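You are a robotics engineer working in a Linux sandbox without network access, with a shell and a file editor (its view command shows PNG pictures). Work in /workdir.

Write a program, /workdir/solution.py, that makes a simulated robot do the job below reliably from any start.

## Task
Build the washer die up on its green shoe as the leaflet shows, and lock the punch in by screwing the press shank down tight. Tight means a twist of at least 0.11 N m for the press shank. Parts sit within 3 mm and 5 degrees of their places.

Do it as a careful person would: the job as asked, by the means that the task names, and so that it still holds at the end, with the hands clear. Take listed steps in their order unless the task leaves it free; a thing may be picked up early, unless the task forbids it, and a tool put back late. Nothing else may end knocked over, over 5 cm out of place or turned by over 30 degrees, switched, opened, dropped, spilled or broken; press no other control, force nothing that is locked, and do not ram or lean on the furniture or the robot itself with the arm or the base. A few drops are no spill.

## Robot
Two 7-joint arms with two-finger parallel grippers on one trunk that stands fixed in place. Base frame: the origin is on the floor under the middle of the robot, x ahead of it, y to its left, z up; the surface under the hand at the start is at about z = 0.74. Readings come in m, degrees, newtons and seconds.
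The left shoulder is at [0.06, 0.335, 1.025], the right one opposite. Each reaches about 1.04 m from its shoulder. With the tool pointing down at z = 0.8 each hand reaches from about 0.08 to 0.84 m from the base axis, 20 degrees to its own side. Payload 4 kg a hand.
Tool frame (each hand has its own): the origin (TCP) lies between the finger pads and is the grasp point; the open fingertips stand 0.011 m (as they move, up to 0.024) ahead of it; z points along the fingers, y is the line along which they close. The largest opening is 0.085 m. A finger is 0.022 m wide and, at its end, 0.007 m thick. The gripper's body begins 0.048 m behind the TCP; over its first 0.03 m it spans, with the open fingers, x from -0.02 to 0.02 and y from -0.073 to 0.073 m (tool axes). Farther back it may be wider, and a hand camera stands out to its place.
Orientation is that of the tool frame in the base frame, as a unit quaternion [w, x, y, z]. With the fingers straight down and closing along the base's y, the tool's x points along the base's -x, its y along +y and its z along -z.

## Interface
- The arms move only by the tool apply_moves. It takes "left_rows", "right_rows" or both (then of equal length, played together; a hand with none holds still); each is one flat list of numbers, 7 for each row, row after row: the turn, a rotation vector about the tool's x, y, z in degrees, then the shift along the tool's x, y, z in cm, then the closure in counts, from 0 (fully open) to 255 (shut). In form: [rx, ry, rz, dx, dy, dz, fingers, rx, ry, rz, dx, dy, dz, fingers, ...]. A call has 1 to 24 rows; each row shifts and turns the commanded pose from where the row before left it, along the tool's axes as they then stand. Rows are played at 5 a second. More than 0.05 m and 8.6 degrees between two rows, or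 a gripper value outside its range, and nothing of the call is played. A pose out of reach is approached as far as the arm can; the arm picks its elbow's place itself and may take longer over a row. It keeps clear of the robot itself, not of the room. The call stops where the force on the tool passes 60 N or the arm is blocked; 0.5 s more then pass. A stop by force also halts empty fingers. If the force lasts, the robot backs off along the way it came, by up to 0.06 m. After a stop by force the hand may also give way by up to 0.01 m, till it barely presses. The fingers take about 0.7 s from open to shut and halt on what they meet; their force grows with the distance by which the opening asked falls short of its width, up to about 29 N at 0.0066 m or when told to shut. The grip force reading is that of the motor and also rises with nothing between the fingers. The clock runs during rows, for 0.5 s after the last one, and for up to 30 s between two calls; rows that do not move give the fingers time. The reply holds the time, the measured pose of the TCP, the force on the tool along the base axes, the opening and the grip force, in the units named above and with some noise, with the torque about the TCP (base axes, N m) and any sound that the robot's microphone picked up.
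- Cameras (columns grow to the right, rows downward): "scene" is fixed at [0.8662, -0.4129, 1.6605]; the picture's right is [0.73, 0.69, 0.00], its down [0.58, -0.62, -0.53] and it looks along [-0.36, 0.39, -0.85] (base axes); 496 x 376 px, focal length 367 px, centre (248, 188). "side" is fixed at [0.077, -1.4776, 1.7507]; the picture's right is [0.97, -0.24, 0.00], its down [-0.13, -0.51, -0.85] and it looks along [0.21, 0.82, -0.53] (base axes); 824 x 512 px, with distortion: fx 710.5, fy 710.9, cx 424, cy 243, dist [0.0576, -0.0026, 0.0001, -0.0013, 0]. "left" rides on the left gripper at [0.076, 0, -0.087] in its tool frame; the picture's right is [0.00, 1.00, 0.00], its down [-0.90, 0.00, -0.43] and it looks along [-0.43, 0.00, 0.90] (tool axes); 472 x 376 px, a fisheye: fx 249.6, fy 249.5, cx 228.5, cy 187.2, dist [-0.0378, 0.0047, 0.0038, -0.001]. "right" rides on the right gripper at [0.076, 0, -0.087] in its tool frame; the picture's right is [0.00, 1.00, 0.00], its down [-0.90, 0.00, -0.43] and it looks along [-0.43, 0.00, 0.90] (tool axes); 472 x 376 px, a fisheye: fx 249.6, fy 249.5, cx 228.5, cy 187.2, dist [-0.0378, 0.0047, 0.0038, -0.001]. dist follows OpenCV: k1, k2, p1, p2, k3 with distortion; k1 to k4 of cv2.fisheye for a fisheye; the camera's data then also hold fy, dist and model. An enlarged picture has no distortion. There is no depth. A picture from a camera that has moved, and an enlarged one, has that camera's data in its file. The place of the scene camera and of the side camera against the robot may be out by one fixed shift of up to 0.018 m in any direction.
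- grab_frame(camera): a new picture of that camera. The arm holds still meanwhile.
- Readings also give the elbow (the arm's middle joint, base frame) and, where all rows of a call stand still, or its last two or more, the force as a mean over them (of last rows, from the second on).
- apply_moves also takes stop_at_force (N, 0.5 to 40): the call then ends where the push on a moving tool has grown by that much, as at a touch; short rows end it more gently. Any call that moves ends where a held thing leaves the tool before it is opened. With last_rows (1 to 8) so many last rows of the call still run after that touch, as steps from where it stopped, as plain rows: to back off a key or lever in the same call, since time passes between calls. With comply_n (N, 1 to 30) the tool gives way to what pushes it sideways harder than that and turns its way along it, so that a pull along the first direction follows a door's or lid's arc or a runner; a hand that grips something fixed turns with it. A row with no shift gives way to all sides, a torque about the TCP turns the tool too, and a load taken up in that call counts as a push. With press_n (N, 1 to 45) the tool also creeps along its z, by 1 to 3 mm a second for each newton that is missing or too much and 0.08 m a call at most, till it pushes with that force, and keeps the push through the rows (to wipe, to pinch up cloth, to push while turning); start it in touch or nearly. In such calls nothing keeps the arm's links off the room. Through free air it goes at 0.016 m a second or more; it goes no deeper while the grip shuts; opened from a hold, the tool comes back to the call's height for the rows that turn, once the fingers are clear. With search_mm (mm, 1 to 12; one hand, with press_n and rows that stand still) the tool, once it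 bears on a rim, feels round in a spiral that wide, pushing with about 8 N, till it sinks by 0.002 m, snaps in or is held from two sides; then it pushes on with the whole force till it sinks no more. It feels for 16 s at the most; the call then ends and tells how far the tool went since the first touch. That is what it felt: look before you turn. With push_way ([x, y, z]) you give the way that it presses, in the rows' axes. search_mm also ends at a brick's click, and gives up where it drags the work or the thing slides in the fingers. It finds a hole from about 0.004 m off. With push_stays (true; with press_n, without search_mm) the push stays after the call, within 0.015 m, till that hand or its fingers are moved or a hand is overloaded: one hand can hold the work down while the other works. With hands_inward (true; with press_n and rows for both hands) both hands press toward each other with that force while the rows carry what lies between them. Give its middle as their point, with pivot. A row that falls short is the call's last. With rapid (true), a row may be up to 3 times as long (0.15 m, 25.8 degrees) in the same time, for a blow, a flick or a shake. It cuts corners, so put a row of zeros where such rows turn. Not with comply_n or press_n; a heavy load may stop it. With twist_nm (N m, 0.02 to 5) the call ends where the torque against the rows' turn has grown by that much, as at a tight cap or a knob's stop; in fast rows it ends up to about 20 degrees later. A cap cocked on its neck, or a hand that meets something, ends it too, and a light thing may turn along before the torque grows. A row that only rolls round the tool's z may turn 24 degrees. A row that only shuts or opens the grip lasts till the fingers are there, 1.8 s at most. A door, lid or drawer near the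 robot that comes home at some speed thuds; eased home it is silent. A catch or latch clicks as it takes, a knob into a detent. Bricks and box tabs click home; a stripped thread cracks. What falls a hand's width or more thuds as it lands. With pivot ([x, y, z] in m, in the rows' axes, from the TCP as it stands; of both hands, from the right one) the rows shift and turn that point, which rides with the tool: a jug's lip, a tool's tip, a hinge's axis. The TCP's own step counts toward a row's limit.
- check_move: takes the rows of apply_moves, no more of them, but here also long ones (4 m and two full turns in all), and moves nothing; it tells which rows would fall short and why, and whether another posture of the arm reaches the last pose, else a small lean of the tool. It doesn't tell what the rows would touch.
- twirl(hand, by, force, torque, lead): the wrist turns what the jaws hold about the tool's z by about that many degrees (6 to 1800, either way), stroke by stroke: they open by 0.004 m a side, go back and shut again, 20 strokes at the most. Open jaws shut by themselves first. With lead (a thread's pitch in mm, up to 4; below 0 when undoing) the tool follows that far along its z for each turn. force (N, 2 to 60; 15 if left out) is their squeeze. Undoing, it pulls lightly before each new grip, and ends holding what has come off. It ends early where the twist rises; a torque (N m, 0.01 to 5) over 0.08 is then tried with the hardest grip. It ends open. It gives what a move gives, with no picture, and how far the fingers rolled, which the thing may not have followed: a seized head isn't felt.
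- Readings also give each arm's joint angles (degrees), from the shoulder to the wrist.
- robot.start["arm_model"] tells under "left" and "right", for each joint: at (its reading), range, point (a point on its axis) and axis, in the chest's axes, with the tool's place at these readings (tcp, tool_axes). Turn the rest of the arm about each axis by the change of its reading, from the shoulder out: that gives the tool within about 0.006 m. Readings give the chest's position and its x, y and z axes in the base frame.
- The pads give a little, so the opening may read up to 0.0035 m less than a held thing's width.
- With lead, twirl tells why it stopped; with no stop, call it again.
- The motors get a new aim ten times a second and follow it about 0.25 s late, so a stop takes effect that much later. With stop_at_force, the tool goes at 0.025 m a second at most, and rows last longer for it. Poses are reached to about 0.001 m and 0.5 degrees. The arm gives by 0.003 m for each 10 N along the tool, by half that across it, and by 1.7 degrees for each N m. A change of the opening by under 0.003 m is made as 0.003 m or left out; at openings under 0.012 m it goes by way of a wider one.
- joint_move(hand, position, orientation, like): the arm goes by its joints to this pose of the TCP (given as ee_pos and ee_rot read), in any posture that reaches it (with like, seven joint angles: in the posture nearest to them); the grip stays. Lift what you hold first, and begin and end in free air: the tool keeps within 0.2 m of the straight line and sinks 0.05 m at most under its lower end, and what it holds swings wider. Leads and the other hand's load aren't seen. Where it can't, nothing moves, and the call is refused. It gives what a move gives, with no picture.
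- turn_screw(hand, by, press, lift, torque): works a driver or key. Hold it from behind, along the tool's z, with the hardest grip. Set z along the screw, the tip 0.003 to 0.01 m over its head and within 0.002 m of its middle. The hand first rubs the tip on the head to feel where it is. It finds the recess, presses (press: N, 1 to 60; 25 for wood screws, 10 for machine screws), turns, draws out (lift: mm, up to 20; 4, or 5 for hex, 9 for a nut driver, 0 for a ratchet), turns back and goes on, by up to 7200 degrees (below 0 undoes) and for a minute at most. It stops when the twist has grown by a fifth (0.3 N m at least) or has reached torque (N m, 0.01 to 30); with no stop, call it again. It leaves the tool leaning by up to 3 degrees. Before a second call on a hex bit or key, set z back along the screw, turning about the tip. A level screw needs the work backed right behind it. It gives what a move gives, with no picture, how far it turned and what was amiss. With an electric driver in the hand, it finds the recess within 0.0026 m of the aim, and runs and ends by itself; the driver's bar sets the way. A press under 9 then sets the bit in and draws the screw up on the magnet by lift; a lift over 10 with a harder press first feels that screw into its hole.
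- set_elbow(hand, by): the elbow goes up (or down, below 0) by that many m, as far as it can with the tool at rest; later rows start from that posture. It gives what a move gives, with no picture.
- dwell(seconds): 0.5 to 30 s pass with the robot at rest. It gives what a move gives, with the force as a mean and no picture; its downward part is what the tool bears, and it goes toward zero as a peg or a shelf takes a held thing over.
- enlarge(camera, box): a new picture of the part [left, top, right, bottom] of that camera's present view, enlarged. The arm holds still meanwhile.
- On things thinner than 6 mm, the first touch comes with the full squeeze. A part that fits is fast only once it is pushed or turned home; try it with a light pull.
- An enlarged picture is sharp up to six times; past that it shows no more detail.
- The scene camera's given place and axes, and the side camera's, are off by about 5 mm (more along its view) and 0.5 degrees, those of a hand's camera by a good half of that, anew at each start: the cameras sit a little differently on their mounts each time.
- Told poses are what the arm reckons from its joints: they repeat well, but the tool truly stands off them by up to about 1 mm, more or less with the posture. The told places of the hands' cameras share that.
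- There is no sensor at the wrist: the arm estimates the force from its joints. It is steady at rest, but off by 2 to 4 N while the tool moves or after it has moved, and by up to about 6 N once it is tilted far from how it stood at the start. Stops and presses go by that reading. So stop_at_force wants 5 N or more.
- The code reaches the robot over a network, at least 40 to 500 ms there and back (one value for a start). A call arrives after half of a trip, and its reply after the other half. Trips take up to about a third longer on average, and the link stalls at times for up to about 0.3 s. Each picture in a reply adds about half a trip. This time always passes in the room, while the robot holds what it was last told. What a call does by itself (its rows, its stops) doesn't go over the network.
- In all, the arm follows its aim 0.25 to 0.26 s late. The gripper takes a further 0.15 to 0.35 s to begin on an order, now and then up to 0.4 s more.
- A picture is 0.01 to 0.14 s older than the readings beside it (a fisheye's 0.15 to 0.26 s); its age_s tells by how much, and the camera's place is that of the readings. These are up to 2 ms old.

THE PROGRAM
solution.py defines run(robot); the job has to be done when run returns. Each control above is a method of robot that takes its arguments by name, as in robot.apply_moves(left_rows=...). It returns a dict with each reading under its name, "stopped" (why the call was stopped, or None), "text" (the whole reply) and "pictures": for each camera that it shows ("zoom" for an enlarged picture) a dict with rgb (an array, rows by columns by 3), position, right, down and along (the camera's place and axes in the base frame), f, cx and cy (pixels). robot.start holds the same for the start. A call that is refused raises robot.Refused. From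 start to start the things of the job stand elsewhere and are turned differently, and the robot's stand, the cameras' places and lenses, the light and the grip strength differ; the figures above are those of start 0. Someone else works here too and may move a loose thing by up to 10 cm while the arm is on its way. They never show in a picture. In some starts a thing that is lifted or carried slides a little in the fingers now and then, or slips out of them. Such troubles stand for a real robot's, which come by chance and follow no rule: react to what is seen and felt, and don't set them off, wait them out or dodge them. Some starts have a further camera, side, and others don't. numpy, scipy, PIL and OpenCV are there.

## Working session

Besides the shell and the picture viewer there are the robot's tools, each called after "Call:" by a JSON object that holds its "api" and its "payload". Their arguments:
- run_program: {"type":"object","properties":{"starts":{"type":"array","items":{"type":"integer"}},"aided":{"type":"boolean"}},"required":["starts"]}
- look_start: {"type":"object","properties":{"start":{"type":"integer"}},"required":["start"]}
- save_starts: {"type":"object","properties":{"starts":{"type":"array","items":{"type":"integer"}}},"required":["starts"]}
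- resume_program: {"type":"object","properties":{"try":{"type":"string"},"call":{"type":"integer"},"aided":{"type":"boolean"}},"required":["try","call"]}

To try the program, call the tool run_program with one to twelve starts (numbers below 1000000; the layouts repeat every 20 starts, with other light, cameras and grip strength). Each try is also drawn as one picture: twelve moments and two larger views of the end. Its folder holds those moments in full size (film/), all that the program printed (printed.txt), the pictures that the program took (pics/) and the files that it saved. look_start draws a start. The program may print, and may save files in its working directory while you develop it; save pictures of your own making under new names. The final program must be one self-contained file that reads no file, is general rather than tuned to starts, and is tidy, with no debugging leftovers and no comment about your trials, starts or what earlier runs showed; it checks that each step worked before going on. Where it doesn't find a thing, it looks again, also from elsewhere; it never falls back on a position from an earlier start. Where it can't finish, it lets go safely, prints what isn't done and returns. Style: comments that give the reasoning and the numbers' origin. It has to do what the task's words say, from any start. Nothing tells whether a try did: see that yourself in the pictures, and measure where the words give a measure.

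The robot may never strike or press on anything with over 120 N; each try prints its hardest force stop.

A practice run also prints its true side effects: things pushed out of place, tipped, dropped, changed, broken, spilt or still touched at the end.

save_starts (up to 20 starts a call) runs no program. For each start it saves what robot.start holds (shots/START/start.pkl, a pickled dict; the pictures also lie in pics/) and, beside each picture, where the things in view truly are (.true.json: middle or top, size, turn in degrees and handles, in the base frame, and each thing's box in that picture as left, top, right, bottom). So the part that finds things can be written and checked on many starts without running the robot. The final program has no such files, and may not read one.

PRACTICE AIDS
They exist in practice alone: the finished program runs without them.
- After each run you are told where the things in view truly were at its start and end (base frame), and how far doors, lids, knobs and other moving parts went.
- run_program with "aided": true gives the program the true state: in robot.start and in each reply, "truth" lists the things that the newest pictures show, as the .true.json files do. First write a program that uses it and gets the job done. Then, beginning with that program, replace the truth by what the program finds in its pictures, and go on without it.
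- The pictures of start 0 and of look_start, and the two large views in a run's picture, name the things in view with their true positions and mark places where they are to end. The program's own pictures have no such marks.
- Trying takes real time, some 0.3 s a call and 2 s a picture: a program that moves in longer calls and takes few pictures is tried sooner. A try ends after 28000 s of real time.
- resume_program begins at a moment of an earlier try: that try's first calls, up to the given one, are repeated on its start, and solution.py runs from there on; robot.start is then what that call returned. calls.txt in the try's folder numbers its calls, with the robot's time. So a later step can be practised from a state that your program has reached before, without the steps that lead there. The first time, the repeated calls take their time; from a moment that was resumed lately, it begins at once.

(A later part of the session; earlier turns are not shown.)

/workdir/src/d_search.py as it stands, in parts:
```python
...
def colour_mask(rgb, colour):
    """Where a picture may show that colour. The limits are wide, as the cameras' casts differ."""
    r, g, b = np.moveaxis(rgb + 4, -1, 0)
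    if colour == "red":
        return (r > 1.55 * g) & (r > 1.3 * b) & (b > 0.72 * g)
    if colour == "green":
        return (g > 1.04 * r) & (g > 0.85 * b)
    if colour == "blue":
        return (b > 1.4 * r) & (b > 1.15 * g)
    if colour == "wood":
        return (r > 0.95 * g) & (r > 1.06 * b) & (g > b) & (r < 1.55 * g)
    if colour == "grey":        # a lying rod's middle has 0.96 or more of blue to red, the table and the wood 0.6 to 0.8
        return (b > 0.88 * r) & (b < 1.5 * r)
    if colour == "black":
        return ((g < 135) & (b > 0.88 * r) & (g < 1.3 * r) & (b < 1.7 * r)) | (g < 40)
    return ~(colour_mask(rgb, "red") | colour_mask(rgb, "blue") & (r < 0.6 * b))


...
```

```bash
cd /workdir && python3 - <<'E'
p='src/d_search.py'
s=open(p).read()
old='''    if colour == "grey":        # a lying rod's middle has 0.96 or more of blue to red, the table and the wood 0.6 to 0.8
'''
new='''    if colour == "grey":        # blue to red: 0.96 or more in a lying rod's middle, 0.6 to 0.8 on table and wood
'''
assert old in s
open(p,'w').write(s.replace(old,new))
E
awk 'length>120 {print FILENAME": "FNR}' src/*.py; sed -n 60,366p src/d_search.py; cat t45.py
```

```text
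    def blank(self, free, thing, known):
        shape = thing.shape
        solids = [lattice(*box) for box in shape.boxes[:1 if shape is LEAFLET else None]] or [shape.points]
        if shape in FLAT_TOPPED:        # something may lie on these, so only their own edges go
            points, _ = self.view.outline(shape, thing.T, [k for k in known if k is not thing])
            for pixel in self.pixels(points, np.zeros((1, 3)))[0] if len(points) else ():
                cv2.circle(free, np.round(pixel).astype(int), 2, 0, -1)
            solids = solids[2:] if shape is SHOE else []
        for corners in solids:
            pixels = self.pixels(apply(thing.T, corners), np.zeros((1, 3)))[0]
            hull = cv2.convexHull(np.clip(pixels, -9999, 9999).round().astype(np.int32))
            cv2.fillConvexPoly(free, hull, 0)
            cv2.polylines(free, [hull], True, 0, 3)

    def pixels(self, points, shifts):
        """Where the points fall in this map, for each of the shifts."""
        v = (shifts @ self.T[:3, :3]).astype(np.float32).T[:, :, None] \
            + apply(inverse(self.T), points).astype(np.float32).T[:, None]
        zoom = np.float32(self.view.f * self.scale) / np.maximum(v[2], 1)
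        c = ((self.view.c + 0.5) * self.scale - 0.5).astype(np.float32)
        return np.dstack([v[0] * zoom + c[0], v[1] * zoom + c[1]])

    def colour_votes(self, points, shifts):
        return cv2.remap(self.gate, self.pixels(points, shifts), None, cv2.INTER_NEAREST).sum(1)

    def edge_votes(self, shape, T, shifts):
        """For each shift of the pose T: how much of the outline has an edge, and how much is in view."""
        points, tangents = shape.outline(apply(inverse(T), self.T[:3, 3]))
        pick = np.linspace(0, len(points) - 1, 80).astype(int)
        points, tangents = apply(T, points[pick]), tangents[pick] @ T[:3, :3].T
        along = unit(self.view.project(points + 0.1 * tangents)[0] - self.view.project(points)[0])
        wanted = -(along @ [1, 1j]) ** 2
        found = cv2.remap(self.field, self.pixels(points, shifts), None, cv2.INTER_LINEAR)
        return np.c_[found[..., 0] @ wanted.real + found[..., 1] @ wanted.imag, found[..., 2].sum(1)] / 80


def resting(shape, tilts, spacing, floors=(0,), rolls=(0,)):
    """Poses at x = y = 0 with the lowest point on each floor, some spacing mm apart at the shape's ends."""
    rests = []
    for tilt, roll in itertools.product(tilts, rolls):
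        lever = shape.radius * (abs(np.sin(np.radians(tilt))) if shape in LYING else 1)
        span = 180 if shape in (SHOE, STRIPPER, PLATE) or (shape in REVERSIBLE and tilt == 90) else 360
        for yaw in np.linspace(0, span, max(1, int(np.radians(span) * lever / spacing)), endpoint=False):
            R = turn(EZ, yaw) @ turn(EY, tilt) @ turn(EX, roll)
            middle = R @ shape.middle
            rests += [pose(R, [-middle[0], -middle[1], TABLE_Z + floor - (shape.points @ R[2]).min()])
                      for floor in floors]
    return rests


def ground(things, places):
    """How far over the table the flat tops of things stand at these places."""
    heights = np.zeros(len(places))
    for thing in things:
        if thing.axis[2] > 0.99:
            at = apply(inverse(thing.T), places)[:, :2]
            for box in thing.shape.boxes:
                over = ((at > box[:2, 0]) & (at < box[:2, 1])).all(1)
                heights = np.maximum(heights, over * (thing.T[2, 3] + box[2, 1] - TABLE_Z))
    return heights


def search(shape, rests, area, views, grain, known=(), supports=(), table=REACHABLE, keep=5, apart=15, on_top=False):
    """The best matches of a shape, in any of the poses rests, within area (x0, x1, y0, y1).

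    Over supports the poses are raised to their tops. The matches' outlines lie apart mm apart at least.
    With on_top it may lie over the known things, so the edges where these stand count as well.
    """
    colour = "grey" if all(mirrors_table(shape, T) for T in rests) else shape.colour
    maps = [EdgeMap(view, grain, colour, [] if on_top else list(known), table) for view in views]
    height = np.mean([apply(T, shape.swatch)[:, 2].mean() for T in rests])
    # The outline is worked out once a tile, as it changes little within one.
    xs, ys = (np.arange(lo, hi + 1e-6, grain) for lo, hi in (area[:2], area[2:]))
    hits = []
    for tile_x, tile_y in itertools.product(*(np.array_split(v, -(-len(v) // 32)) for v in (xs, ys))):
        centre = np.array([tile_x.mean(), tile_y.mean(), 0])
        places = lattice(tile_x, tile_y, [0])
        shifts = places - centre + np.outer(ground(supports, places + TABLE_Z * EZ), EZ)
        glance = lattice(*[np.linspace(-1, 1, 3) * 0.6 * shape.radius] * 2, [height]) + centre
        votes = np.array([m.colour_votes(glance, shifts[::3]).sum(0) for m in maps])
        near = [maps[k] for k in np.argsort(-votes[:, 1])[:3] if votes[k, 1] > 0]
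        if votes[:, 0].sum() < 3:
            continue
        for rest in rests:
            T = shifted(rest, centre)
            right, seen = sum(m.colour_votes(apply(T, shape.swatch), shifts) for m in near).T
            likely = shifts[(right >= 0.55 * seen) & (seen >= 0.5 * len(shape.swatch))]
            if len(likely):
                edges, in_view = sum(m.edge_votes(shape, T, likely) for m in near).T
                marks = edges / (in_view + 0.4)         # a glimpse counts for less than a full view
                for _ in range(3):
                    k = marks.argmax()
                    hits.append(Thing(shape, shifted(T, likely[k]), marks[k]))
                    marks[np.linalg.norm(likely - likely[k], axis=1) < apart] = -1
    best = []
    for hit in sorted(hits, key=lambda h: -h.score)[:100 * keep]:
        if len(best) < keep and hit.score > 0 and all(hit.differs(other) > apart for other in best):
            best += [hit] * bool(shape not in LYING or hit.overlap(known) < 7)
    return best


def table_area(shoe, views, known):
    """The table as x0, x1, y0, y1: in front and at the sides it ends at the first long straight edge."""
    maps = [EdgeMap(view, 3, "steel", known, np.add(REACHABLE, (-20, 20, -20, 20))) for view in views]
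    area, distances = list(REACHABLE), np.arange(160, 700, 2)
    for k, way in ((0, -EX), (2, -EY), (3, EY)):
        line = Shape("edge", lines=[(-200 * np.cross(way, EZ), 200 * np.cross(way, EZ))])
        edges, in_view = sum(m.edge_votes(line, pose(p=shoe.T[:3, 3]), np.outer(distances, way)) for m in maps).T
        share = edges / (in_view + 0.4)
        for distance in distances[share > max(0.18, 0.6 * share.max())][:1]:
            area[k] = (shoe.T[:3, 3] + (distance - 4) * way)[k // 2]
    return tuple(area)


def around(point, reach):
    return point[0] - reach, point[0] + reach, point[1] - reach, point[1] + reach


def overview_matches(shape, views, known, table, leaning=False):
    """Where on the table a thing may be, best first, going by pictures from high up.

    It is taken to rest level, or else to be leaning on something.
    """
    supports = [thing for thing in known if thing.shape in FLAT_TOPPED and not leaning]
    if shape in LYING:
        tilts = [45, 60, 75] if leaning else [0] + [40] * (shape is RING)
        tilts += [180 - tilt for tilt in tilts if shape not in REVERSIBLE] + [LYING[shape]] * (not leaning)
        hits = search(shape, resting(shape, tilts, 5), table, views, 3, known, supports, table, keep=12, apart=10)
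        if shape in RODS and not leaning:       # once more by the tint alone, which tells a lying rod better
            hits += search(shape, resting(shape, [LYING[shape]], 5), table, views, 3, known, table=table, apart=10)
        # Pillars and the punch come in a holder's sockets, 30 mm deep; these rank with a good hit (0.6).
        sockets = [Thing(shape, holder.T @ pose(p=(x, y, holder.shape.height - 30)), 0.6)
                   for holder in supports if holder.shape is HOLDER_OF.get(shape) for x, y, _ in holder.shape.bores]
        hits += [hit for hit in sockets if hit.overlap(known) < 7]
        fits = [fit(shape, hit.T, views, [4, 4, 3, 8, 8, 8], known, (2.5, 2, 1.5)) for hit in hits]
        # The search passes over the edges of known things and the fit is the finer, so both have a say.
        for hit, thing in zip(hits, fits):
            thing.score = np.sqrt(thing.score * hit.score)
    elif leaning:
        rests = resting(shape, range(-50, 51, 20), 8, range(0, 101, 25))
        rests += resting(shape, [0], 8, rolls=(-90, 90)) + resting(shape, (-90, 90), 16)       # on edge, on end
        hits = search(shape, rests, table, views, 5, known, table=table, keep=12, apart=8, on_top=True)
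        fits = [fit(shape, hit.T, views, [5, 5, 8, 10, 10, 5], known, (6, 4, 3, 2)) for hit in hits]
        fits = [thing for thing in fits if thing.overlap(known) < 7]
    else:
        grain = np.clip(shape.radius / 21, 3, 6)
        rests = resting(shape, [0], 1.6 * grain, (0, 23) if shape in (PLATE, STRIPPER) else (0,))
        in_sight = np.add(REACHABLE, (0, 150, 0, 0))
        if shape is LEAFLET:        # it faces the robot and leans back, so its middle may be out of reach
            rests = [pose(turn(EZ, yaw) @ turn(EX, -LEAFLET_LEAN), TABLE_Z * EZ) for yaw in range(-136, -43, 2)]
            table = in_sight
        hits = search(shape, rests, table, views, grain, known, table=in_sight, keep=6, apart=8)
        fits = [fit(shape, hit.T, views, FLAT, known, (6, 4, 3, 4, 3, 2)) for hit in hits]
    matches = []
    for thing in sorted(fits, key=lambda t: -t.score):
        if all(np.linalg.norm((thing.centre - other.centre)[:2]) > 20 for other in matches):
            matches.append(thing)
    return matches


def colours_at(thing, points, views, others):
    """What the pictures show at those of a thing's points that are in sight."""
    points = apply(thing.T, points)
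    return np.vstack([view.sample(view.project(points)[0])[view.shows(points, others)] for view in views])


def colour_fit(thing, views, known):
    """How well a match's colour suits its kind, from 0 to 1. Glare and shade may spoil over half of the points."""
    shape = thing.shape
    tests = [(colour_mask(colours_at(thing, shape.swatch, views, known), shape.colour), 1)]
    if shape is PLATE and abs(thing.axis[2]) > 0.5:
        # From above it looks much alike either way up, but round the hole it is bare steel on top and blue below.
        top, below = (colours_at(thing, circle(9.5, z), views, known + [thing]) for z in (shape.height, 0))
        tests += [(~colour_mask(top, "blue"), 2), (colour_mask(below, "blue"), 2)]
    if mirrors_table(shape, thing.T):
        tests.append((colour_mask(colours_at(thing, shape.swatch, views, known), "grey"), 2))
    return min([1] + [passed.mean() ** power / 0.4 for passed, power in tests if len(passed)])


def credit(thing, views, known):
    """How well close pictures bear a match out, from 0 to 1.

    A false match often suits one picture, so two at least have to agree. It may also have
    the wrong colour, or stick in something else whose edges it has borrowed.
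    """
    marks = [agreement(thing.shape, thing.T, [view], known)
             for view in views if view.shows(thing.points(), known).sum() > 60]
    marks += [0.2] * (2 - len(marks))
    room = np.clip((7 - thing.overlap(known)) / 4, 0, 1)
    return np.prod(marks) ** (1 / len(marks)) * colour_fit(thing, views, known) * room


def neighbours(thing):
    """Poses a few mm from a thing's: shifted across, shifted along, and swung about either end."""
    shape, across = thing.shape, [EX, EY, unit(EX + EY), unit(EX - EY)]
    moves = [pose(p=by * way) for way in across for by in (-5, -2.5, 2.5, 5)]
    moves += [pose(p=by * EZ) for by in (-15, -9, -4, 4, 9, 15)]
    moves += [pose(turn(way, by * 140 / shape.radius), end * EZ) @ pose(p=-end * EZ)
              for way in across for by in (-1, 1) for end in (0, shape.height)]
    return [thing.T @ move for move in moves]


def close_match(guesses, views, known):
    """The pose that close pictures bear out best: a guess, or any tilt on any top round about the first."""
    guess, shape = guesses[0], guesses[0].shape

    def settle(T, sigma, reaches):
        thing = fit(shape, T, views, sigma, known, reaches)
        return Thing(shape, thing.T, credit(thing, views, known))

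    def best_of(seeds, grain):
        # Most parts have just the height and tilt of their seed; holding them to that keeps the fit off false edges.
        reaches = [reach for reach in (6, 4, 3, 2, 1.4, 1, 0.7, 0.5) if reach <= 1.2 * grain]
        fits = [settle(seed.T, sigma, reaches)
                for seed in seeds for sigma in ([4, 4, 0.7, 0.3, 0.3, 8], [4, 4, 4, 8, 8, 8])]
        return max(fits, key=lambda thing: thing.score)

    reach, supports = max(25, 0.6 * shape.radius), [thing for thing in known if thing.shape in FLAT_TOPPED]
    tops = {0, *ground(supports, guess.centre + lattice(*[np.linspace(-1, 1, 5) * (reach + 15)] * 2, [0])).round()}
    # The level poses come first, then those aslant: tilts, rolls, the search's grain in mm, and floors.
    if shape in LYING:
        step = np.degrees(4 / shape.radius)
        aslant = np.arange(step, 90 if shape in REVERSIBLE else 180, 1.5 * step)
        rounds = [([0, LYING[shape], 180], [0], 2.5, tops), (aslant, [0], 2.5, tops)]
        hanging = ([0, *aslant], [0], 3)
    else:
        rounds = [([0] + [174, 180, 186] * (shape is PLATE), [0], 2.5, tops),      # upside down it rocks on its boss
                  (range(-80, 91, 10), np.arange(0, 180 if shape in REVERSIBLE else 360, 22.5), 5, tops)]
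        hanging = (range(-60, 61, 10), [0, -25, 25] + [180] * (shape is PLATE), 5)
    # Last, the part may lie over the things near by, or hang on a pillar at any height.
    near = [thing.points()[:, 2].max() - TABLE_Z for thing in known
            if thing.shape is not LEAFLET and thing.distance(guess.centre * [1, 1, 0] + thing.centre * EZ) < 2 * reach]
    rounds += [(*hanging, np.arange(max(near), -10, -10).clip(0))] if near else []
    if shape is PLATE:
        flip = pose(turn(EY, 180), shape.boxes[0, 2, 1] * EZ)
        guesses = guesses + [Thing(shape, thing.T @ flip) for thing in guesses]
    best = best_of(guesses, 2.5)
    for tilts, rolls, grain, floors in rounds:
        hits = search(shape, resting(shape, tilts, 1.6 * grain, floors, rolls), around(guess.centre, reach), views,
                      grain, known, keep=10, apart=1.6 * grain, on_top=floors is not tops)
        best = max(best, best_of(hits or guesses, grain), key=lambda thing: thing.score)
        # Glints on steel make edges, too; fresh seeds round about get the fit off them.
        for _ in range(4):
            fresh = max([settle(T, [2, 2, 2, 3, 3, 3], (1.4, 1, 0.6)) for T in neighbours(best)], key=lambda t: t.score)
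            if fresh.score < best.score + 0.02:
                break
            best = fresh
        if best.score > SURE + 0.05:
            break
    return best


def calibrate(shoe, views):
    """Works out a hand camera's mount error from its pictures of the shoe; gives the shoe as it sees it."""
    mount = views[0].mount
    mount[:] = 0
    # Each picture alone puts the shoe somewhere; a shift of the camera has to account for the differences.
    rests = [pose(turn(EZ, by) @ shoe.T[:3, :3], TABLE_Z * EZ) for by in (-2, -1, 0, 1, 2)]
    rows, seen = [], []
    for view in views:
        for hit in search(SHOE, rests, around(shoe.centre, 20), [view], 2, keep=1):
            ray = hit.centre - view.T[:3, 3]
            rows.append(np.c_[np.eye(2), -(np.eye(3) - np.outer(ray, EZ) / ray[2])[:2] @ view.T[:3, :3]])
            seen.append(hit.T[:2, 3] - shoe.T[:2, 3])
    # One of the pictures may have misled, so each is left out in turn.
    firsts = [np.zeros(5)]
    for k in range(len(rows)):
        A = np.vstack(rows[:k] + rows[k + 1:] + [np.c_[np.zeros((3, 2)), 0.2 * np.eye(3)]])
        firsts.append(np.linalg.lstsq(A, np.concatenate(seen[:k] + seen[k + 1:] + [np.zeros(3)]), rcond=None)[0])
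    results = []
    for first in firsts:
        mount[:] = *first[2:], 0, 0, 0
        start = pose(shoe.T[:3, :3], [*(shoe.T[:2, 3] + first[:2]), TABLE_Z])
        # The told mount is good to about 3 mm and 0.3 degrees, the told height of the hand to under 1 mm.
        found = fit(SHOE, start, views, [10, 10, 0.7, 0.01, 0.01, 5], reaches=(4, 3, 2, 1.4, 1, 0.7, 0.5),
                    mount_sigma=[2, 2, 3.5, 0.3, 0.3, 0.3])
        results.append((found, mount.copy()))
    found, mount[:] = max(results, key=lambda result: result[0].score)
    return found


def match_in_hand(held, tool, view, known):
    """Where a part sits in the fingers now. It may slide and turn between the pads; a round one may also tip."""
    pinch, sigma = pose(p=15 * EZ), [1, 0.7, 2, 2 if held.shape in LYING else 0.3, 3, 0.3]

    def settle(T, R, shift=(0, 0, 0)):
        start = tool @ pinch @ pose(R, shift) @ inverse(pinch) @ T
        found = fit(held.shape, start, [view], sigma, known, (2, 1.4, 1, 0.7), tool[:3, :3])
        return Thing(held.shape, inverse(tool) @ found.T, found.score)

    def mark(found):
        return found.score - 0.006 * np.linalg.norm(found.points() - held.points(), axis=1).max()

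    slides = itertools.product((0, -4, 4), [0], (0, -4, 4, 8, 12))
    fits = [settle(held.T, turn(EY, by), slide) for slide in slides for by in (0, -10, 10)]
    best = sorted(fits, key=mark)[-4:]
    return max(best + [settle(found.T, turn(EX, by)) for found in best for by in (-2.5, 2.5)], key=mark)


def found_again(thing, views, known):
    """The thing as a new survey shows it, or None if it has gone. The parts are better known from close up."""
    small = thing.shape in GRIPS
    sigma, reaches = ([1.5, 1.5, 0.5, 1, 1, 1], (2, 1.5)) if small else (FLAT, (6, 4, 3, 2))
    found = fit(thing.shape, thing.T, views, sigma, known, reaches)
    if found.score > 0.25 and not (small and found.differs(thing) > 6):
        return thing if small else found
from dev import *
L=runlog('034_start77');S=[l for l in L if l['tag']=='survey'][1:];c=np.array([512,285,748.]);ims=[]
for l in S[:3]:
    V,K=l['views'],[k for k in l['known'] if not(k.shape is PILLAR and k.centre[1]<0)];table=table_area([k for k in K if k.shape is SHOE][0],V,K)
    for lean in (False,True):
        m=overview_matches(PILLAR,V,K,table,lean);print(lean,' '.join(f'{x.score:.2f}'+'*'*int(np.linalg.norm((x.centre-c)[:2])<35) for x in m),flush=True)
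    for top in (False,True):
        h=search(PILLAR,resting(PILLAR,[90],5),table,V,3,K,(),table,keep=12,apart=10,on_top=top);print('  raw',top,' '.join(f'{x.score:.2f}'+'*'*int(np.linalg.norm((x.centre-c)[:2])<20) for x in h))
for v in S[0]['views'][:4]:
    u=v.project(c)[0]
    if v.inside(u): ims.append(cv2.resize(cv2.getRectSubPix(v.rgb[...,::-1].copy(),(220,220),tuple(map(float,u))),(330,330)))
cv2.imwrite('v/m.png',np.hstack(ims))
```

```bash
cd /workdir && cat src/g_job.py
```

```text
# ---------------------------------------------------------------- the job

TORQUE = 0.22       # N m: twice what is asked, and well under the 0.6 at which the pads slip on the knurl


class Mishap(Exception):
    """A step went wrong, so the part has to be looked for and tried again."""


class Stuck(Exception):
    """The job can't go on."""


class Job:
    def __init__(self, robot):
        readings = dict(robot.start)
        self.arms = [Arm(robot, side, readings) for side in ("left", "right")]
        self.shoe, self.table = None, REACHABLE
        self.built = []     # the parts in their seats
        self.loose = []     # all else that has been seen: the other parts, the holders and the leaflet
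        self.seat = SEATS[0]
        self.surveys = 0
        self.fallen = None  # the part that slipped, where it left the fingers
        self.spots_tried, self.pulls_tried = [], []     # for the part now due

    @property
    def things(self):
        return [thing for thing in [self.shoe] + self.built + self.loose if thing]

    def seated(self):
        """The part now due, as it is to sit."""
        return Thing(self.seat.shape, self.shoe.T @ pose(p=(self.seat.x, 0, self.seat.foot)))

    def is_seated(self, part):
        # Two thirds of what the task allows, as the pictures err as well.
        off = part.centre - self.seated().centre
        if part.shape is SHANK:
            off[2] -= np.clip(off[2], -THREAD_LENGTH, 0)
        tilt = angle(part.axis, EZ)
        return np.abs(off).max() < 2.2 and (min(tilt, 180 - tilt) if part.shape in REVERSIBLE else tilt) < 4

    # ------------------------------------------------ getting about

    def follow(self, arm, poses, **options):
        why = arm.play(poses, **options)
        self.check_hold(arm)
        if why:
            raise Mishap(why)

    def move(self, arm, *stations, stride, **options):
        self.follow(arm, arm.route(stations, stride), **options)

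    def check_hold(self, arm):
        if arm.held and arm.gap < arm.grasp.width - 6:
            self.fallen, arm.held = Thing(arm.held.shape, arm.T @ arm.held.T), None
            raise Mishap("the part slipped out of the fingers")

    def fly(self, arm, goal, *more):
        """Takes a hand up, across and down to goal, 15 mm clear of the known things and of any more."""
        cloud, things, least = hand_points(round(arm.gap)), self.things + list(more), EMPTY_HEIGHT
        path = np.array(arm.route([goal], 20 if arm.held else 35, 6))
        heights = path[:, 2, 3].copy()
        if arm.held:
            # A part goes low, so that it doesn't bounce far if it slips; and 5 mm wider, as it may slide.
            part = apply(arm.held.T, arm.held.shape.skin(8))
            cloud = np.vstack([cloud, np.c_[part, np.full(len(part), 5)]])
            least, heights[1:-1] = LOADED_HEIGHT, 0
        ends = heights[[0, -1]]
        for k, T in enumerate(path):
            lowest = max(heights[k], T[2, 3] + least - height(cloud, T))
            clear = (z for z in np.arange(lowest, lowest + 300, 10)
                     if clearances(cloud, [at_height(T, z)], things, 15).min() >= 15)
            heights[k] = next(clear, np.nan)
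        if np.isnan(heights).any():
            raise Mishap("there is no clear way")
        # No dips on the way, and each climb is over a step early, as the arm cuts corners.
        heights = np.minimum(np.maximum.accumulate(heights), np.maximum.accumulate(heights[::-1])[::-1])
        steps = np.arange(len(path))
        heights = (heights - 25 * np.maximum(np.abs(steps - steps[:, None]) - 1, 0)).max(1)
        up, down = (np.linspace(end, z, int(np.ceil((z - end) / 25)), endpoint=False)
                    for end, z in zip(ends, heights[[0, -1]]))
        self.follow(arm, [at_height(path[0], z) for z in up] + list(map(at_height, path, heights))
                    + [at_height(goal, z) for z in down[::-1]])

    def park(self, arm):
        """Takes a hand out of the way. Routes are planned for the usual posture, so the arm gets that back."""
        if np.linalg.norm(arm.T[:3, 3] - arm.home[:3, 3]) > 20:
            with contextlib.suppress(Mishap):
                self.fly(arm, arm.home)
        if arm.tangled or np.linalg.norm(arm.T[:3, 3] - arm.home[:3, 3]) > 20:
            arm.go(at_height(arm.T, max(arm.home[2, 3], arm.T[2, 3])))
            x, y, z, w = Rotation.from_matrix(arm.home[:3, :3]).as_quat()
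            with contextlib.suppress(arm.robot.Refused):
                arm.call("joint_move", hand=arm.side, position=(arm.home[:3, 3] / 1000).tolist(),
                         orientation=[w, x, y, z], like=EASY_JOINTS)

    def make_way(self, arm):
        """Readies the arms for one of them to work."""
        for other in self.arms:
            if other is not arm or arm.tangled:
                self.park(other)

    # ------------------------------------------------ looking

    def survey(self):
        """Pictures of all the table from 0.4 m up; each survey takes them from other places."""
        ahead, aside = ((0, 0), (-50, 70), (40, -50))[self.surveys % 3]
        self.surveys += 1
        views = []
        for arm in self.arms:
            self.make_way(arm)
            arm.set_gap(OPEN)
            for x, y, pitch in ((410, 130, 0), (620, 130, -8), (620, 390, -8), (410, 390, 0)):
                with contextlib.suppress(Mishap):
                    self.fly(arm, pose(facing(0, pitch), [x + ahead, arm.sign * (y + aside), 1070]))
                views.append(arm.enlarge([114, 10, 344, 240]))      # the widest part clear of the fingers
        return views

    def look_at(self, arm, thing, count, earlier=(), turned=False):
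        """The views earlier and up to count more, close up and from different sides."""
        views, others = list(earlier), [other for other in self.things if other is not thing]
        for _ in range(count + 4):
            self.make_way(arm)
            T = viewpoint(arm, thing, others, views, turned) if len(views) < len(earlier) + count else None
            if T is None:
                break
            try:
                if not arm.can_reach(T):
                    raise Mishap("out of reach")
                self.fly(arm, T, thing)
                views.append(arm.look(thing.points(), 30))
            except Mishap:
                arm.barred.append(T)
        return views

    def examine(self, guess):
        """Looks closely where a part may be; notes it and gives it if it is there."""
        guesses = [guess]
        if guess.shape is self.seat.shape and np.linalg.norm((guess.centre - self.seated().centre)[:2]) < 40:
            guesses.append(self.seated())
        arm = min(self.arms, key=lambda a: np.linalg.norm(a.shoulder - guess.centre)
                  + np.linalg.norm(a.T[:3, 3] - guess.centre) / 2)
        views = []
        for enough in (SURE, LIKELY, LIKELY):
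            views = self.look_at(arm, guesses[0], 2, views[-2:])
            part = close_match(guesses, views, self.things) if views else Thing(guess.shape, guess.T, 0)
            # A match far off the guess may be half out of the pictures, and one by the tint is less exacting.
            plain = np.linalg.norm(part.centre - guess.centre) < 25 and not mirrors_table(part.shape, part.T)
            if part.score > enough and (len(views) > 2 or plain):
                self.loose.append(part)
                return part
            if part.score < DOUBTFUL:
                return None
            guesses.insert(0, part)

    def find_shoe(self, views):
        """Finds the shoe and, on it, the errors of the arms and of their cameras' mounts."""
        for shape in (SHOE, LEAFLET):       # the cameras' errors still blur these matches, so the bar is low
            self.loose += [m for m in overview_matches(shape, views, self.loose, REACHABLE)[:1] if m.score > 0.2]
        seen = {}
        for shoe, arm in itertools.product([thing for thing in self.loose if thing.shape is SHOE], self.arms[::-1]):
            close = []
            for count in (5, 3):
                close = self.look_at(arm, shoe, count, close, turned=True)
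                seen[arm] = calibrate(shoe, close) if close else Thing(SHOE, shoe.T, 0)
                if seen[arm].score > 0.5:
                    break
        self.loose = []
        if seen and all(shoe.score > 0.4 for shoe in seen.values()):
            # The arms differ by up to 2 mm on where it stands. From here on both reckon from the mean.
            x, y, _ = np.mean([shoe.T[:3, 3] for shoe in seen.values()], 0)
            self.shoe = Thing(SHOE, pose(turn(EZ, yaw_of(sum(shoe.T for shoe in seen.values()))), [x, y, TABLE_Z]))
            for arm, shoe in seen.items():
                arm.offset += self.shoe.T[:3, 3] - shoe.T[:3, 3]

    def missing(self, shape):
        wanted = max(1, sum(seat.shape is shape for seat in SEATS))
        return wanted > sum(thing.shape is shape for thing in self.things)

    def take_stock(self, thorough=False):
        """Looks over all the table: forgets what has gone from its place, and finds what is missing."""
        views = self.survey()
        if not self.shoe:
            self.find_shoe(views)
            if not self.shoe:
                return
        self.loose = [found_again(thing, views, [other for other in self.things if other is not thing])
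                      for thing in self.loose]
        self.loose = [thing for thing in self.loose if thing]
        kept = list(self.loose)
        for shape in (LEAFLET, PLATE, STRIPPER, PLATE_HOLDER, PILLAR_HOLDER):      # the plates hide part of a holder
            if self.missing(shape):
                self.loose += [m for m in overview_matches(shape, views, self.things, self.table)[:1] if m.score > 0.25]
        self.table = table_area(self.shoe, views, self.things)
        self.loose = [thing for thing in self.loose if thing in kept or thing.shape not in (PLATE, STRIPPER)]
        # From high up a part's kind, height and tilt are easily mistaken, so each match is a lead to be looked at.
        # What the first round finds no longer misleads the second. The table's edges may have been misjudged.
        followed, rounds = [], ((self.table, False), (self.table, True), (REACHABLE if thorough else self.table, False))
        for (area, leaning), shape in itertools.product(rounds, (PLATE, STRIPPER, SPRING, PILLAR, PUNCH, SHANK, RING)):
            leads = overview_matches(shape, views, self.things, area, leaning) if self.missing(shape) else []
            for lead in leads[:3 + thorough]:
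                if self.missing(shape) and all(lead.differs(old) > 15 for old in followed if old.shape is shape):
                    followed.append(lead)
                    self.examine(lead)

    def find(self):
        """The loose part of the kind now due that lies nearest to its seat."""
        for looks_left in range(3, -1, -1):
            parts = [thing for thing in self.loose if thing.shape is self.seat.shape]
            if parts:
                return min(parts, key=lambda part: np.linalg.norm(part.centre - self.seated().centre))
            if looks_left:
                self.take_stock(thorough=looks_left < 3)
        raise Stuck(f"the {self.seat.shape.name if self.shoe else 'shoe'} can't be found")

    # ------------------------------------------------ handling

    def free_spots(self, part):
        """A few places on the table with room round them, from which one arm can serve the seat."""
        x0, x1, y0, y1 = self.table
        spots = lattice(np.arange(x0, x1, 20), np.arange(y0, y1, 20), [TABLE_Z + 10])
        room = np.min([thing.distance(spots) for thing in self.things], 0)
        costs = ramp(room, 120, part.shape.radius + 15) + np.linalg.norm(spots - part.centre, axis=1) / 150
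        # A part that slips may roll 100 mm and more, so the spots keep away from the table's edges.
        costs += 2 * ramp(inset(self.table, spots), 220, 60)
        reaches = []
        for arm in self.arms:
            to_spots, to_seat = (np.linalg.norm((at - arm.shoulder)[..., :2], axis=-1)
                                 for at in (spots, self.seated().centre))
            reaches.append(ramp(to_spots, 520, 715) + ramp(to_spots, 420, 250) + ramp(to_seat, 520, 715))
        costs += np.min(reaches, 0)
        for old in self.spots_tried:
            costs += 6 * (np.linalg.norm((spots - old)[:, :2], axis=1) < 100)
        chosen = []
        while len(chosen) < 4 and costs.min() < np.inf:
            chosen.append(spots[costs.argmin()] * [1, 1, 0])
            costs[np.linalg.norm((spots - chosen[-1])[:, :2], axis=1) < 70] = np.inf
        return chosen

    def resting_places(self, part):
        """Poses of a part on the free spots: first upright, then lying so that a hand can easily stand it up."""
        shape, spots = part.shape, self.free_spots(part)
        if not spots:
            return []
        frames = np.array([pose(turn(EZ, yaw), spot) for spot in spots for yaw in range(0, 360, 15)])
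        places = [frames @ resting(shape, [0], 999)[0]]
        if shape is not STRIPPER:       # the punch plate is stood on end, halfway to being turned over
            lying = (frames @ resting(shape, [LYING.get(shape, 90)], 999)[0])[:, None] @ [pose(), pose(turn(EZ, 180))]
            costs = [arm.strain(lying[:, k] @ pose(facing(0, pitch)))
                     for arm in self.arms for k in (0, 1) for pitch in (-50, 60)]
            places.append(lying[np.argsort(np.min(costs, 0))[:len(frames) // 4]].reshape(-1, 4, 4))
        return places

    def plan(self, part):
        """Straight to the seat if that can be done; else stood up or laid on a free spot first; else None."""
        seats = twins(part.shape, self.seated().T)
        for goals in [seats] + self.resting_places(part):
            for _ in range(12):
                plan = best_plan(self.arms, part, goals, self.things, goals is seats)
                if not plan:
                    break
                self.make_way(plan.arm)
                over_pick, over_place = (shifted(T, 70 * EZ) for T in (plan.pick, plan.place))
                if not plan.arm.can_reach(over_pick, plan.pick):
                    plan.arm.barred.append(plan.pick)
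                elif not plan.arm.can_reach(over_pick, over_place, plan.place):
                    plan.arm.barred.append(plan.place)
                else:
                    return plan

    def drag(self, part):
        """Draws a part that can't be pinched where it lies into the open; gives where it should be then."""
        found = best_drag(self.arms, part, self.things, self.table, self.pulls_tried)
        if not found:
            raise Mishap(f"there is no way to take hold of the {part.shape.name}")
        arm, tool, way = found
        self.make_way(arm)
        if not arm.can_reach(shifted(tool, 50 * EZ), tool, shifted(tool, way)):
            arm.barred.append(tool)
            raise Mishap(f"the {part.shape.name} is out of reach")
        arm.set_gap(0)
        self.fly(arm, shifted(tool, 20 * EZ), part)
        arm.go(shifted(tool, -4 * EZ), stride=1.5, stop_at_force=5)
        # Under a light push the part comes along, as the pads grip steel better than the table does.
        arm.go(shifted(arm.T, way), stride=2.5, **{"stop_at_force": 12} if on_edge(part) else {"press_n": 6})
        self.pulls_tried.append(way)
        self.move(arm, shifted(arm.T, HOVER * EZ), stride=8)
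        return Thing(part.shape, shifted(part.T, way))

    def pick(self, plan, part):
        arm, grasp = plan.arm, plan.grasp
        arm.set_gap(grasp.gap)
        self.fly(arm, shifted(plan.pick, -HOVER * plan.pick[:3, 2]), part)
        # One picture can't tell height or tilt, so these stay much as they were seen from two sides.
        seen = fit(part.shape, part.T, [arm.look(part.points(), 12)], [2, 2, 0.4, 0.5, 0.5, 2], self.things)
        if seen.score < 0.75 * LIKELY or seen.differs(part) > 8:
            arm.barred.append(plan.pick)
            raise Mishap(f"the {part.shape.name} is no longer where it was")
        tool = seen.T @ inverse(part.T) @ plan.pick
        self.move(arm, shifted(tool, -30 * tool[:3, 2]), stride=12)
        if arm.go(tool, stride=4, stop_at_force=8) and np.linalg.norm(arm.T[:3, 3] - tool[:3, 3]) > 2.5:
            arm.barred.append(plan.pick)
            raise Mishap("the hand met something")
        arm.grasp = grasp
        arm.set_gap(0)
        # The pads give, so the gap reads up to 3.5 mm under the width.
        if not -5 < arm.gap - grasp.width < 2:
            raise Mishap(f"the fingers shut to {arm.gap:.0f} mm on a part {grasp.width:.0f} mm wide")
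        arm.held = Thing(part.shape, inverse(grasp.T))
        self.move(arm, shifted(arm.T, 40 * EZ), stride=6)

    def put(self, plan):
        """Lowers the held part into its seat or on to its spot, and lets go once it is down."""
        arm = plan.arm
        goal, depth = plan.place @ inverse(plan.grasp.T), plan.final * (self.seat.mouth - self.seat.foot)
        self.fly(arm, shifted(goal @ inverse(arm.held.T), (depth + 25) * EZ))
        # The picture tells least about the part's place along the camera's line, so further tries go aside that way.
        for aside in (0, 2.5, -2.5):
            view = arm.look(apply(arm.T, arm.held.points()), 15)
            seen = match_in_hand(arm.held, arm.T, view, self.things)
            if seen.score > 0.75 * LIKELY:
                arm.held = seen
            tool = shifted(goal @ inverse(arm.held.T), aside * unit(arm.T[:3, 0] * [1, 1, 0]))
            self.move(arm, shifted(tool, (depth + 20) * EZ), stride=6)
            self.move(arm, shifted(tool, (depth + 5) * EZ), stride=5, stop_at_force=15)
            # At 1.5 mm a row the stop's delay adds some 6 N. The aim is 2.5 mm too deep, to be sure of touching.
            arm.go(shifted(tool, -2.5 * EZ), stride=1.5 if plan.final else 1, stop_at_force=8 if plan.final else 6)
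            self.check_hold(arm)
            if plan.final and arm.T[2, 3] - tool[2, 3] > 2:
                arm.play([arm.T] * 4, press_n=10, search_mm=5, push_way=(-arm.T[2, :3]).tolist())
                self.check_hold(arm)
            if not plan.final or arm.T[2, 3] - tool[2, 3] < 3:
                return self.let_go(arm)
            self.move(arm, at_height(arm.T, tool[2, 3] + depth + 25), stride=4)
        raise Mishap(f"the {arm.held.shape.name} won't go in")

    def let_go(self, arm):
        arm.held = None
        arm.set_gap(arm.grasp.gap if arm.grasp else OPEN)
        arm.go(shifted(arm.T, -HOVER * arm.T[:3, 2]), stride=10)

    def put_aside(self, arm):
        """Gets a part out of the hand without dropping it; gives where it should be now."""
        part = Thing(arm.held.shape, arm.T @ arm.held.T)
        for goals in self.resting_places(part):
            place = easiest(arm, arm.grasp, goals @ arm.grasp.T, self.things, np.inf)
            if place and arm.held:
                with contextlib.suppress(Mishap):
                    self.put(Plan(arm, arm.grasp, None, place[0], False))
                    return Thing(part.shape, place[0] @ inverse(arm.grasp.T))
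        if arm.held:
            # No spot could be reached, so it goes down on whatever is below.
            arm.go(at_height(arm.T, TABLE_Z), stride=2, stop_at_force=6)
            part = Thing(part.shape, arm.T @ arm.held.T)
            self.let_go(arm)
        return part

    def shift(self, part):
        """One try at getting a part to its seat, or ready for it; gives where to look for it afterwards."""
        self.loose.remove(part)
        self.fallen, ends = None, [part]
        try:
            plan = self.plan(part)
            if not plan:
                return self.drag(part)
            ends.append(Thing(part.shape, plan.place @ inverse(plan.grasp.T)))
            self.pick(plan, part)
            self.put(plan)
            self.spots_tried.append(ends[1].centre)
            return ends[1]
        except Mishap as mishap:
            print(f"Trying again: {mishap}.")
        for arm in self.arms:
            if arm.held:
                ends.insert(0, self.put_aside(arm))
            elif arm.closure == 255:
                self.let_go(arm)
        if not self.fallen:
            return ends[0]
        below = shifted(self.fallen.T, (TABLE_Z - self.fallen.points()[:, 2].min()) * EZ)
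        near = [end for end in ends if np.linalg.norm((end.centre - self.fallen.centre)[:2]) < 25]
        return near[0] if near else Thing(part.shape, below)

    def begin(self, seat):
        self.seat, self.spots_tried, self.pulls_tried = seat, [], []
        for arm in self.arms:
            arm.barred.clear()

    def fit_part(self):
        """Gets the part now due into its seat, and sees it there."""
        for _ in range(14):
            part = self.find()
            if self.is_seated(part):
                self.loose.remove(part)
                # The seat is known better than the part, but the shank may be anywhere on its thread.
                self.built.append(part if part.shape is SHANK else self.seated())
                return
            guess = self.shift(part)
            # What has gone from one place may be in the way at another, so it is found before anything else.
            if not self.examine(guess):
                self.take_stock()
        raise Stuck(f"the {self.seat.shape.name} could not be fitted")

    def screw_down(self):
        """One go at turning the shank; tells whether the twist was reached with the shank down on the plate."""
        grasp, shank = next(grasp for grasp in grasps(SHANK) if grasp.fits and not grasp.pitch), self.built.pop()
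        poses = twins(SHANK, pose(p=shank.centre - SHANK.middle)) @ grasp.T
        ways = [(arm, easiest(arm, grasp, poses, self.things, np.inf)) for arm in self.arms]
        if not any(way for _, way in ways):
            raise Stuck("no hand gets to the press shank")
        arm, (tool, _) = min(ways, key=lambda way: way[1][1] if way[1] else np.inf)
        self.make_way(arm)
        arm.grasp = grasp
        arm.set_gap(grasp.gap)
        try:
            self.fly(arm, shifted(tool, 55 * EZ), shank)
            self.move(arm, tool, stride=4, stop_at_force=8)
            # The thread takes four turns, and up to one more to find its start.
            why = arm.call("twirl", hand=arm.side, by=1800, force=20, torque=TORQUE, lead=THREAD_PITCH)["stopped"]
        except Mishap as mishap:
            print(f"Trying again: {mishap}.")
            arm.barred.append(tool)
            why = None
        self.let_go(arm)
        # A cocked thread gives the twist as well, so the shank has to be seen to be down.
        self.examine(shank)
        self.fit_part()
        return "torque" in (why or "") and self.seated().centre[2] - self.built[-1].centre[2] > THREAD_LENGTH - 2

    def clear(self):
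        for arm in self.arms:
            if arm.held:
                self.put_aside(arm)
        for arm in self.arms:
            self.park(arm)


def run(robot):
    job = Job(robot)
    try:
        for seat in SEATS:
            job.begin(seat)
            job.fit_part()
        if not any(job.screw_down() for _ in range(5)):
            raise Stuck("the press shank could not be screwed down tight")
        print("The washer die is built up and its press shank is tight.")
    except (Stuck, Mishap, robot.Refused) as why:
        unfitted = ", ".join(seat.shape.name for seat in SEATS[len(job.built):]) or "none"
        print(f"Stopped, as {why}. Parts not fitted: {unfitted}. The press shank is not known to be tight.")
    job.clear()
```

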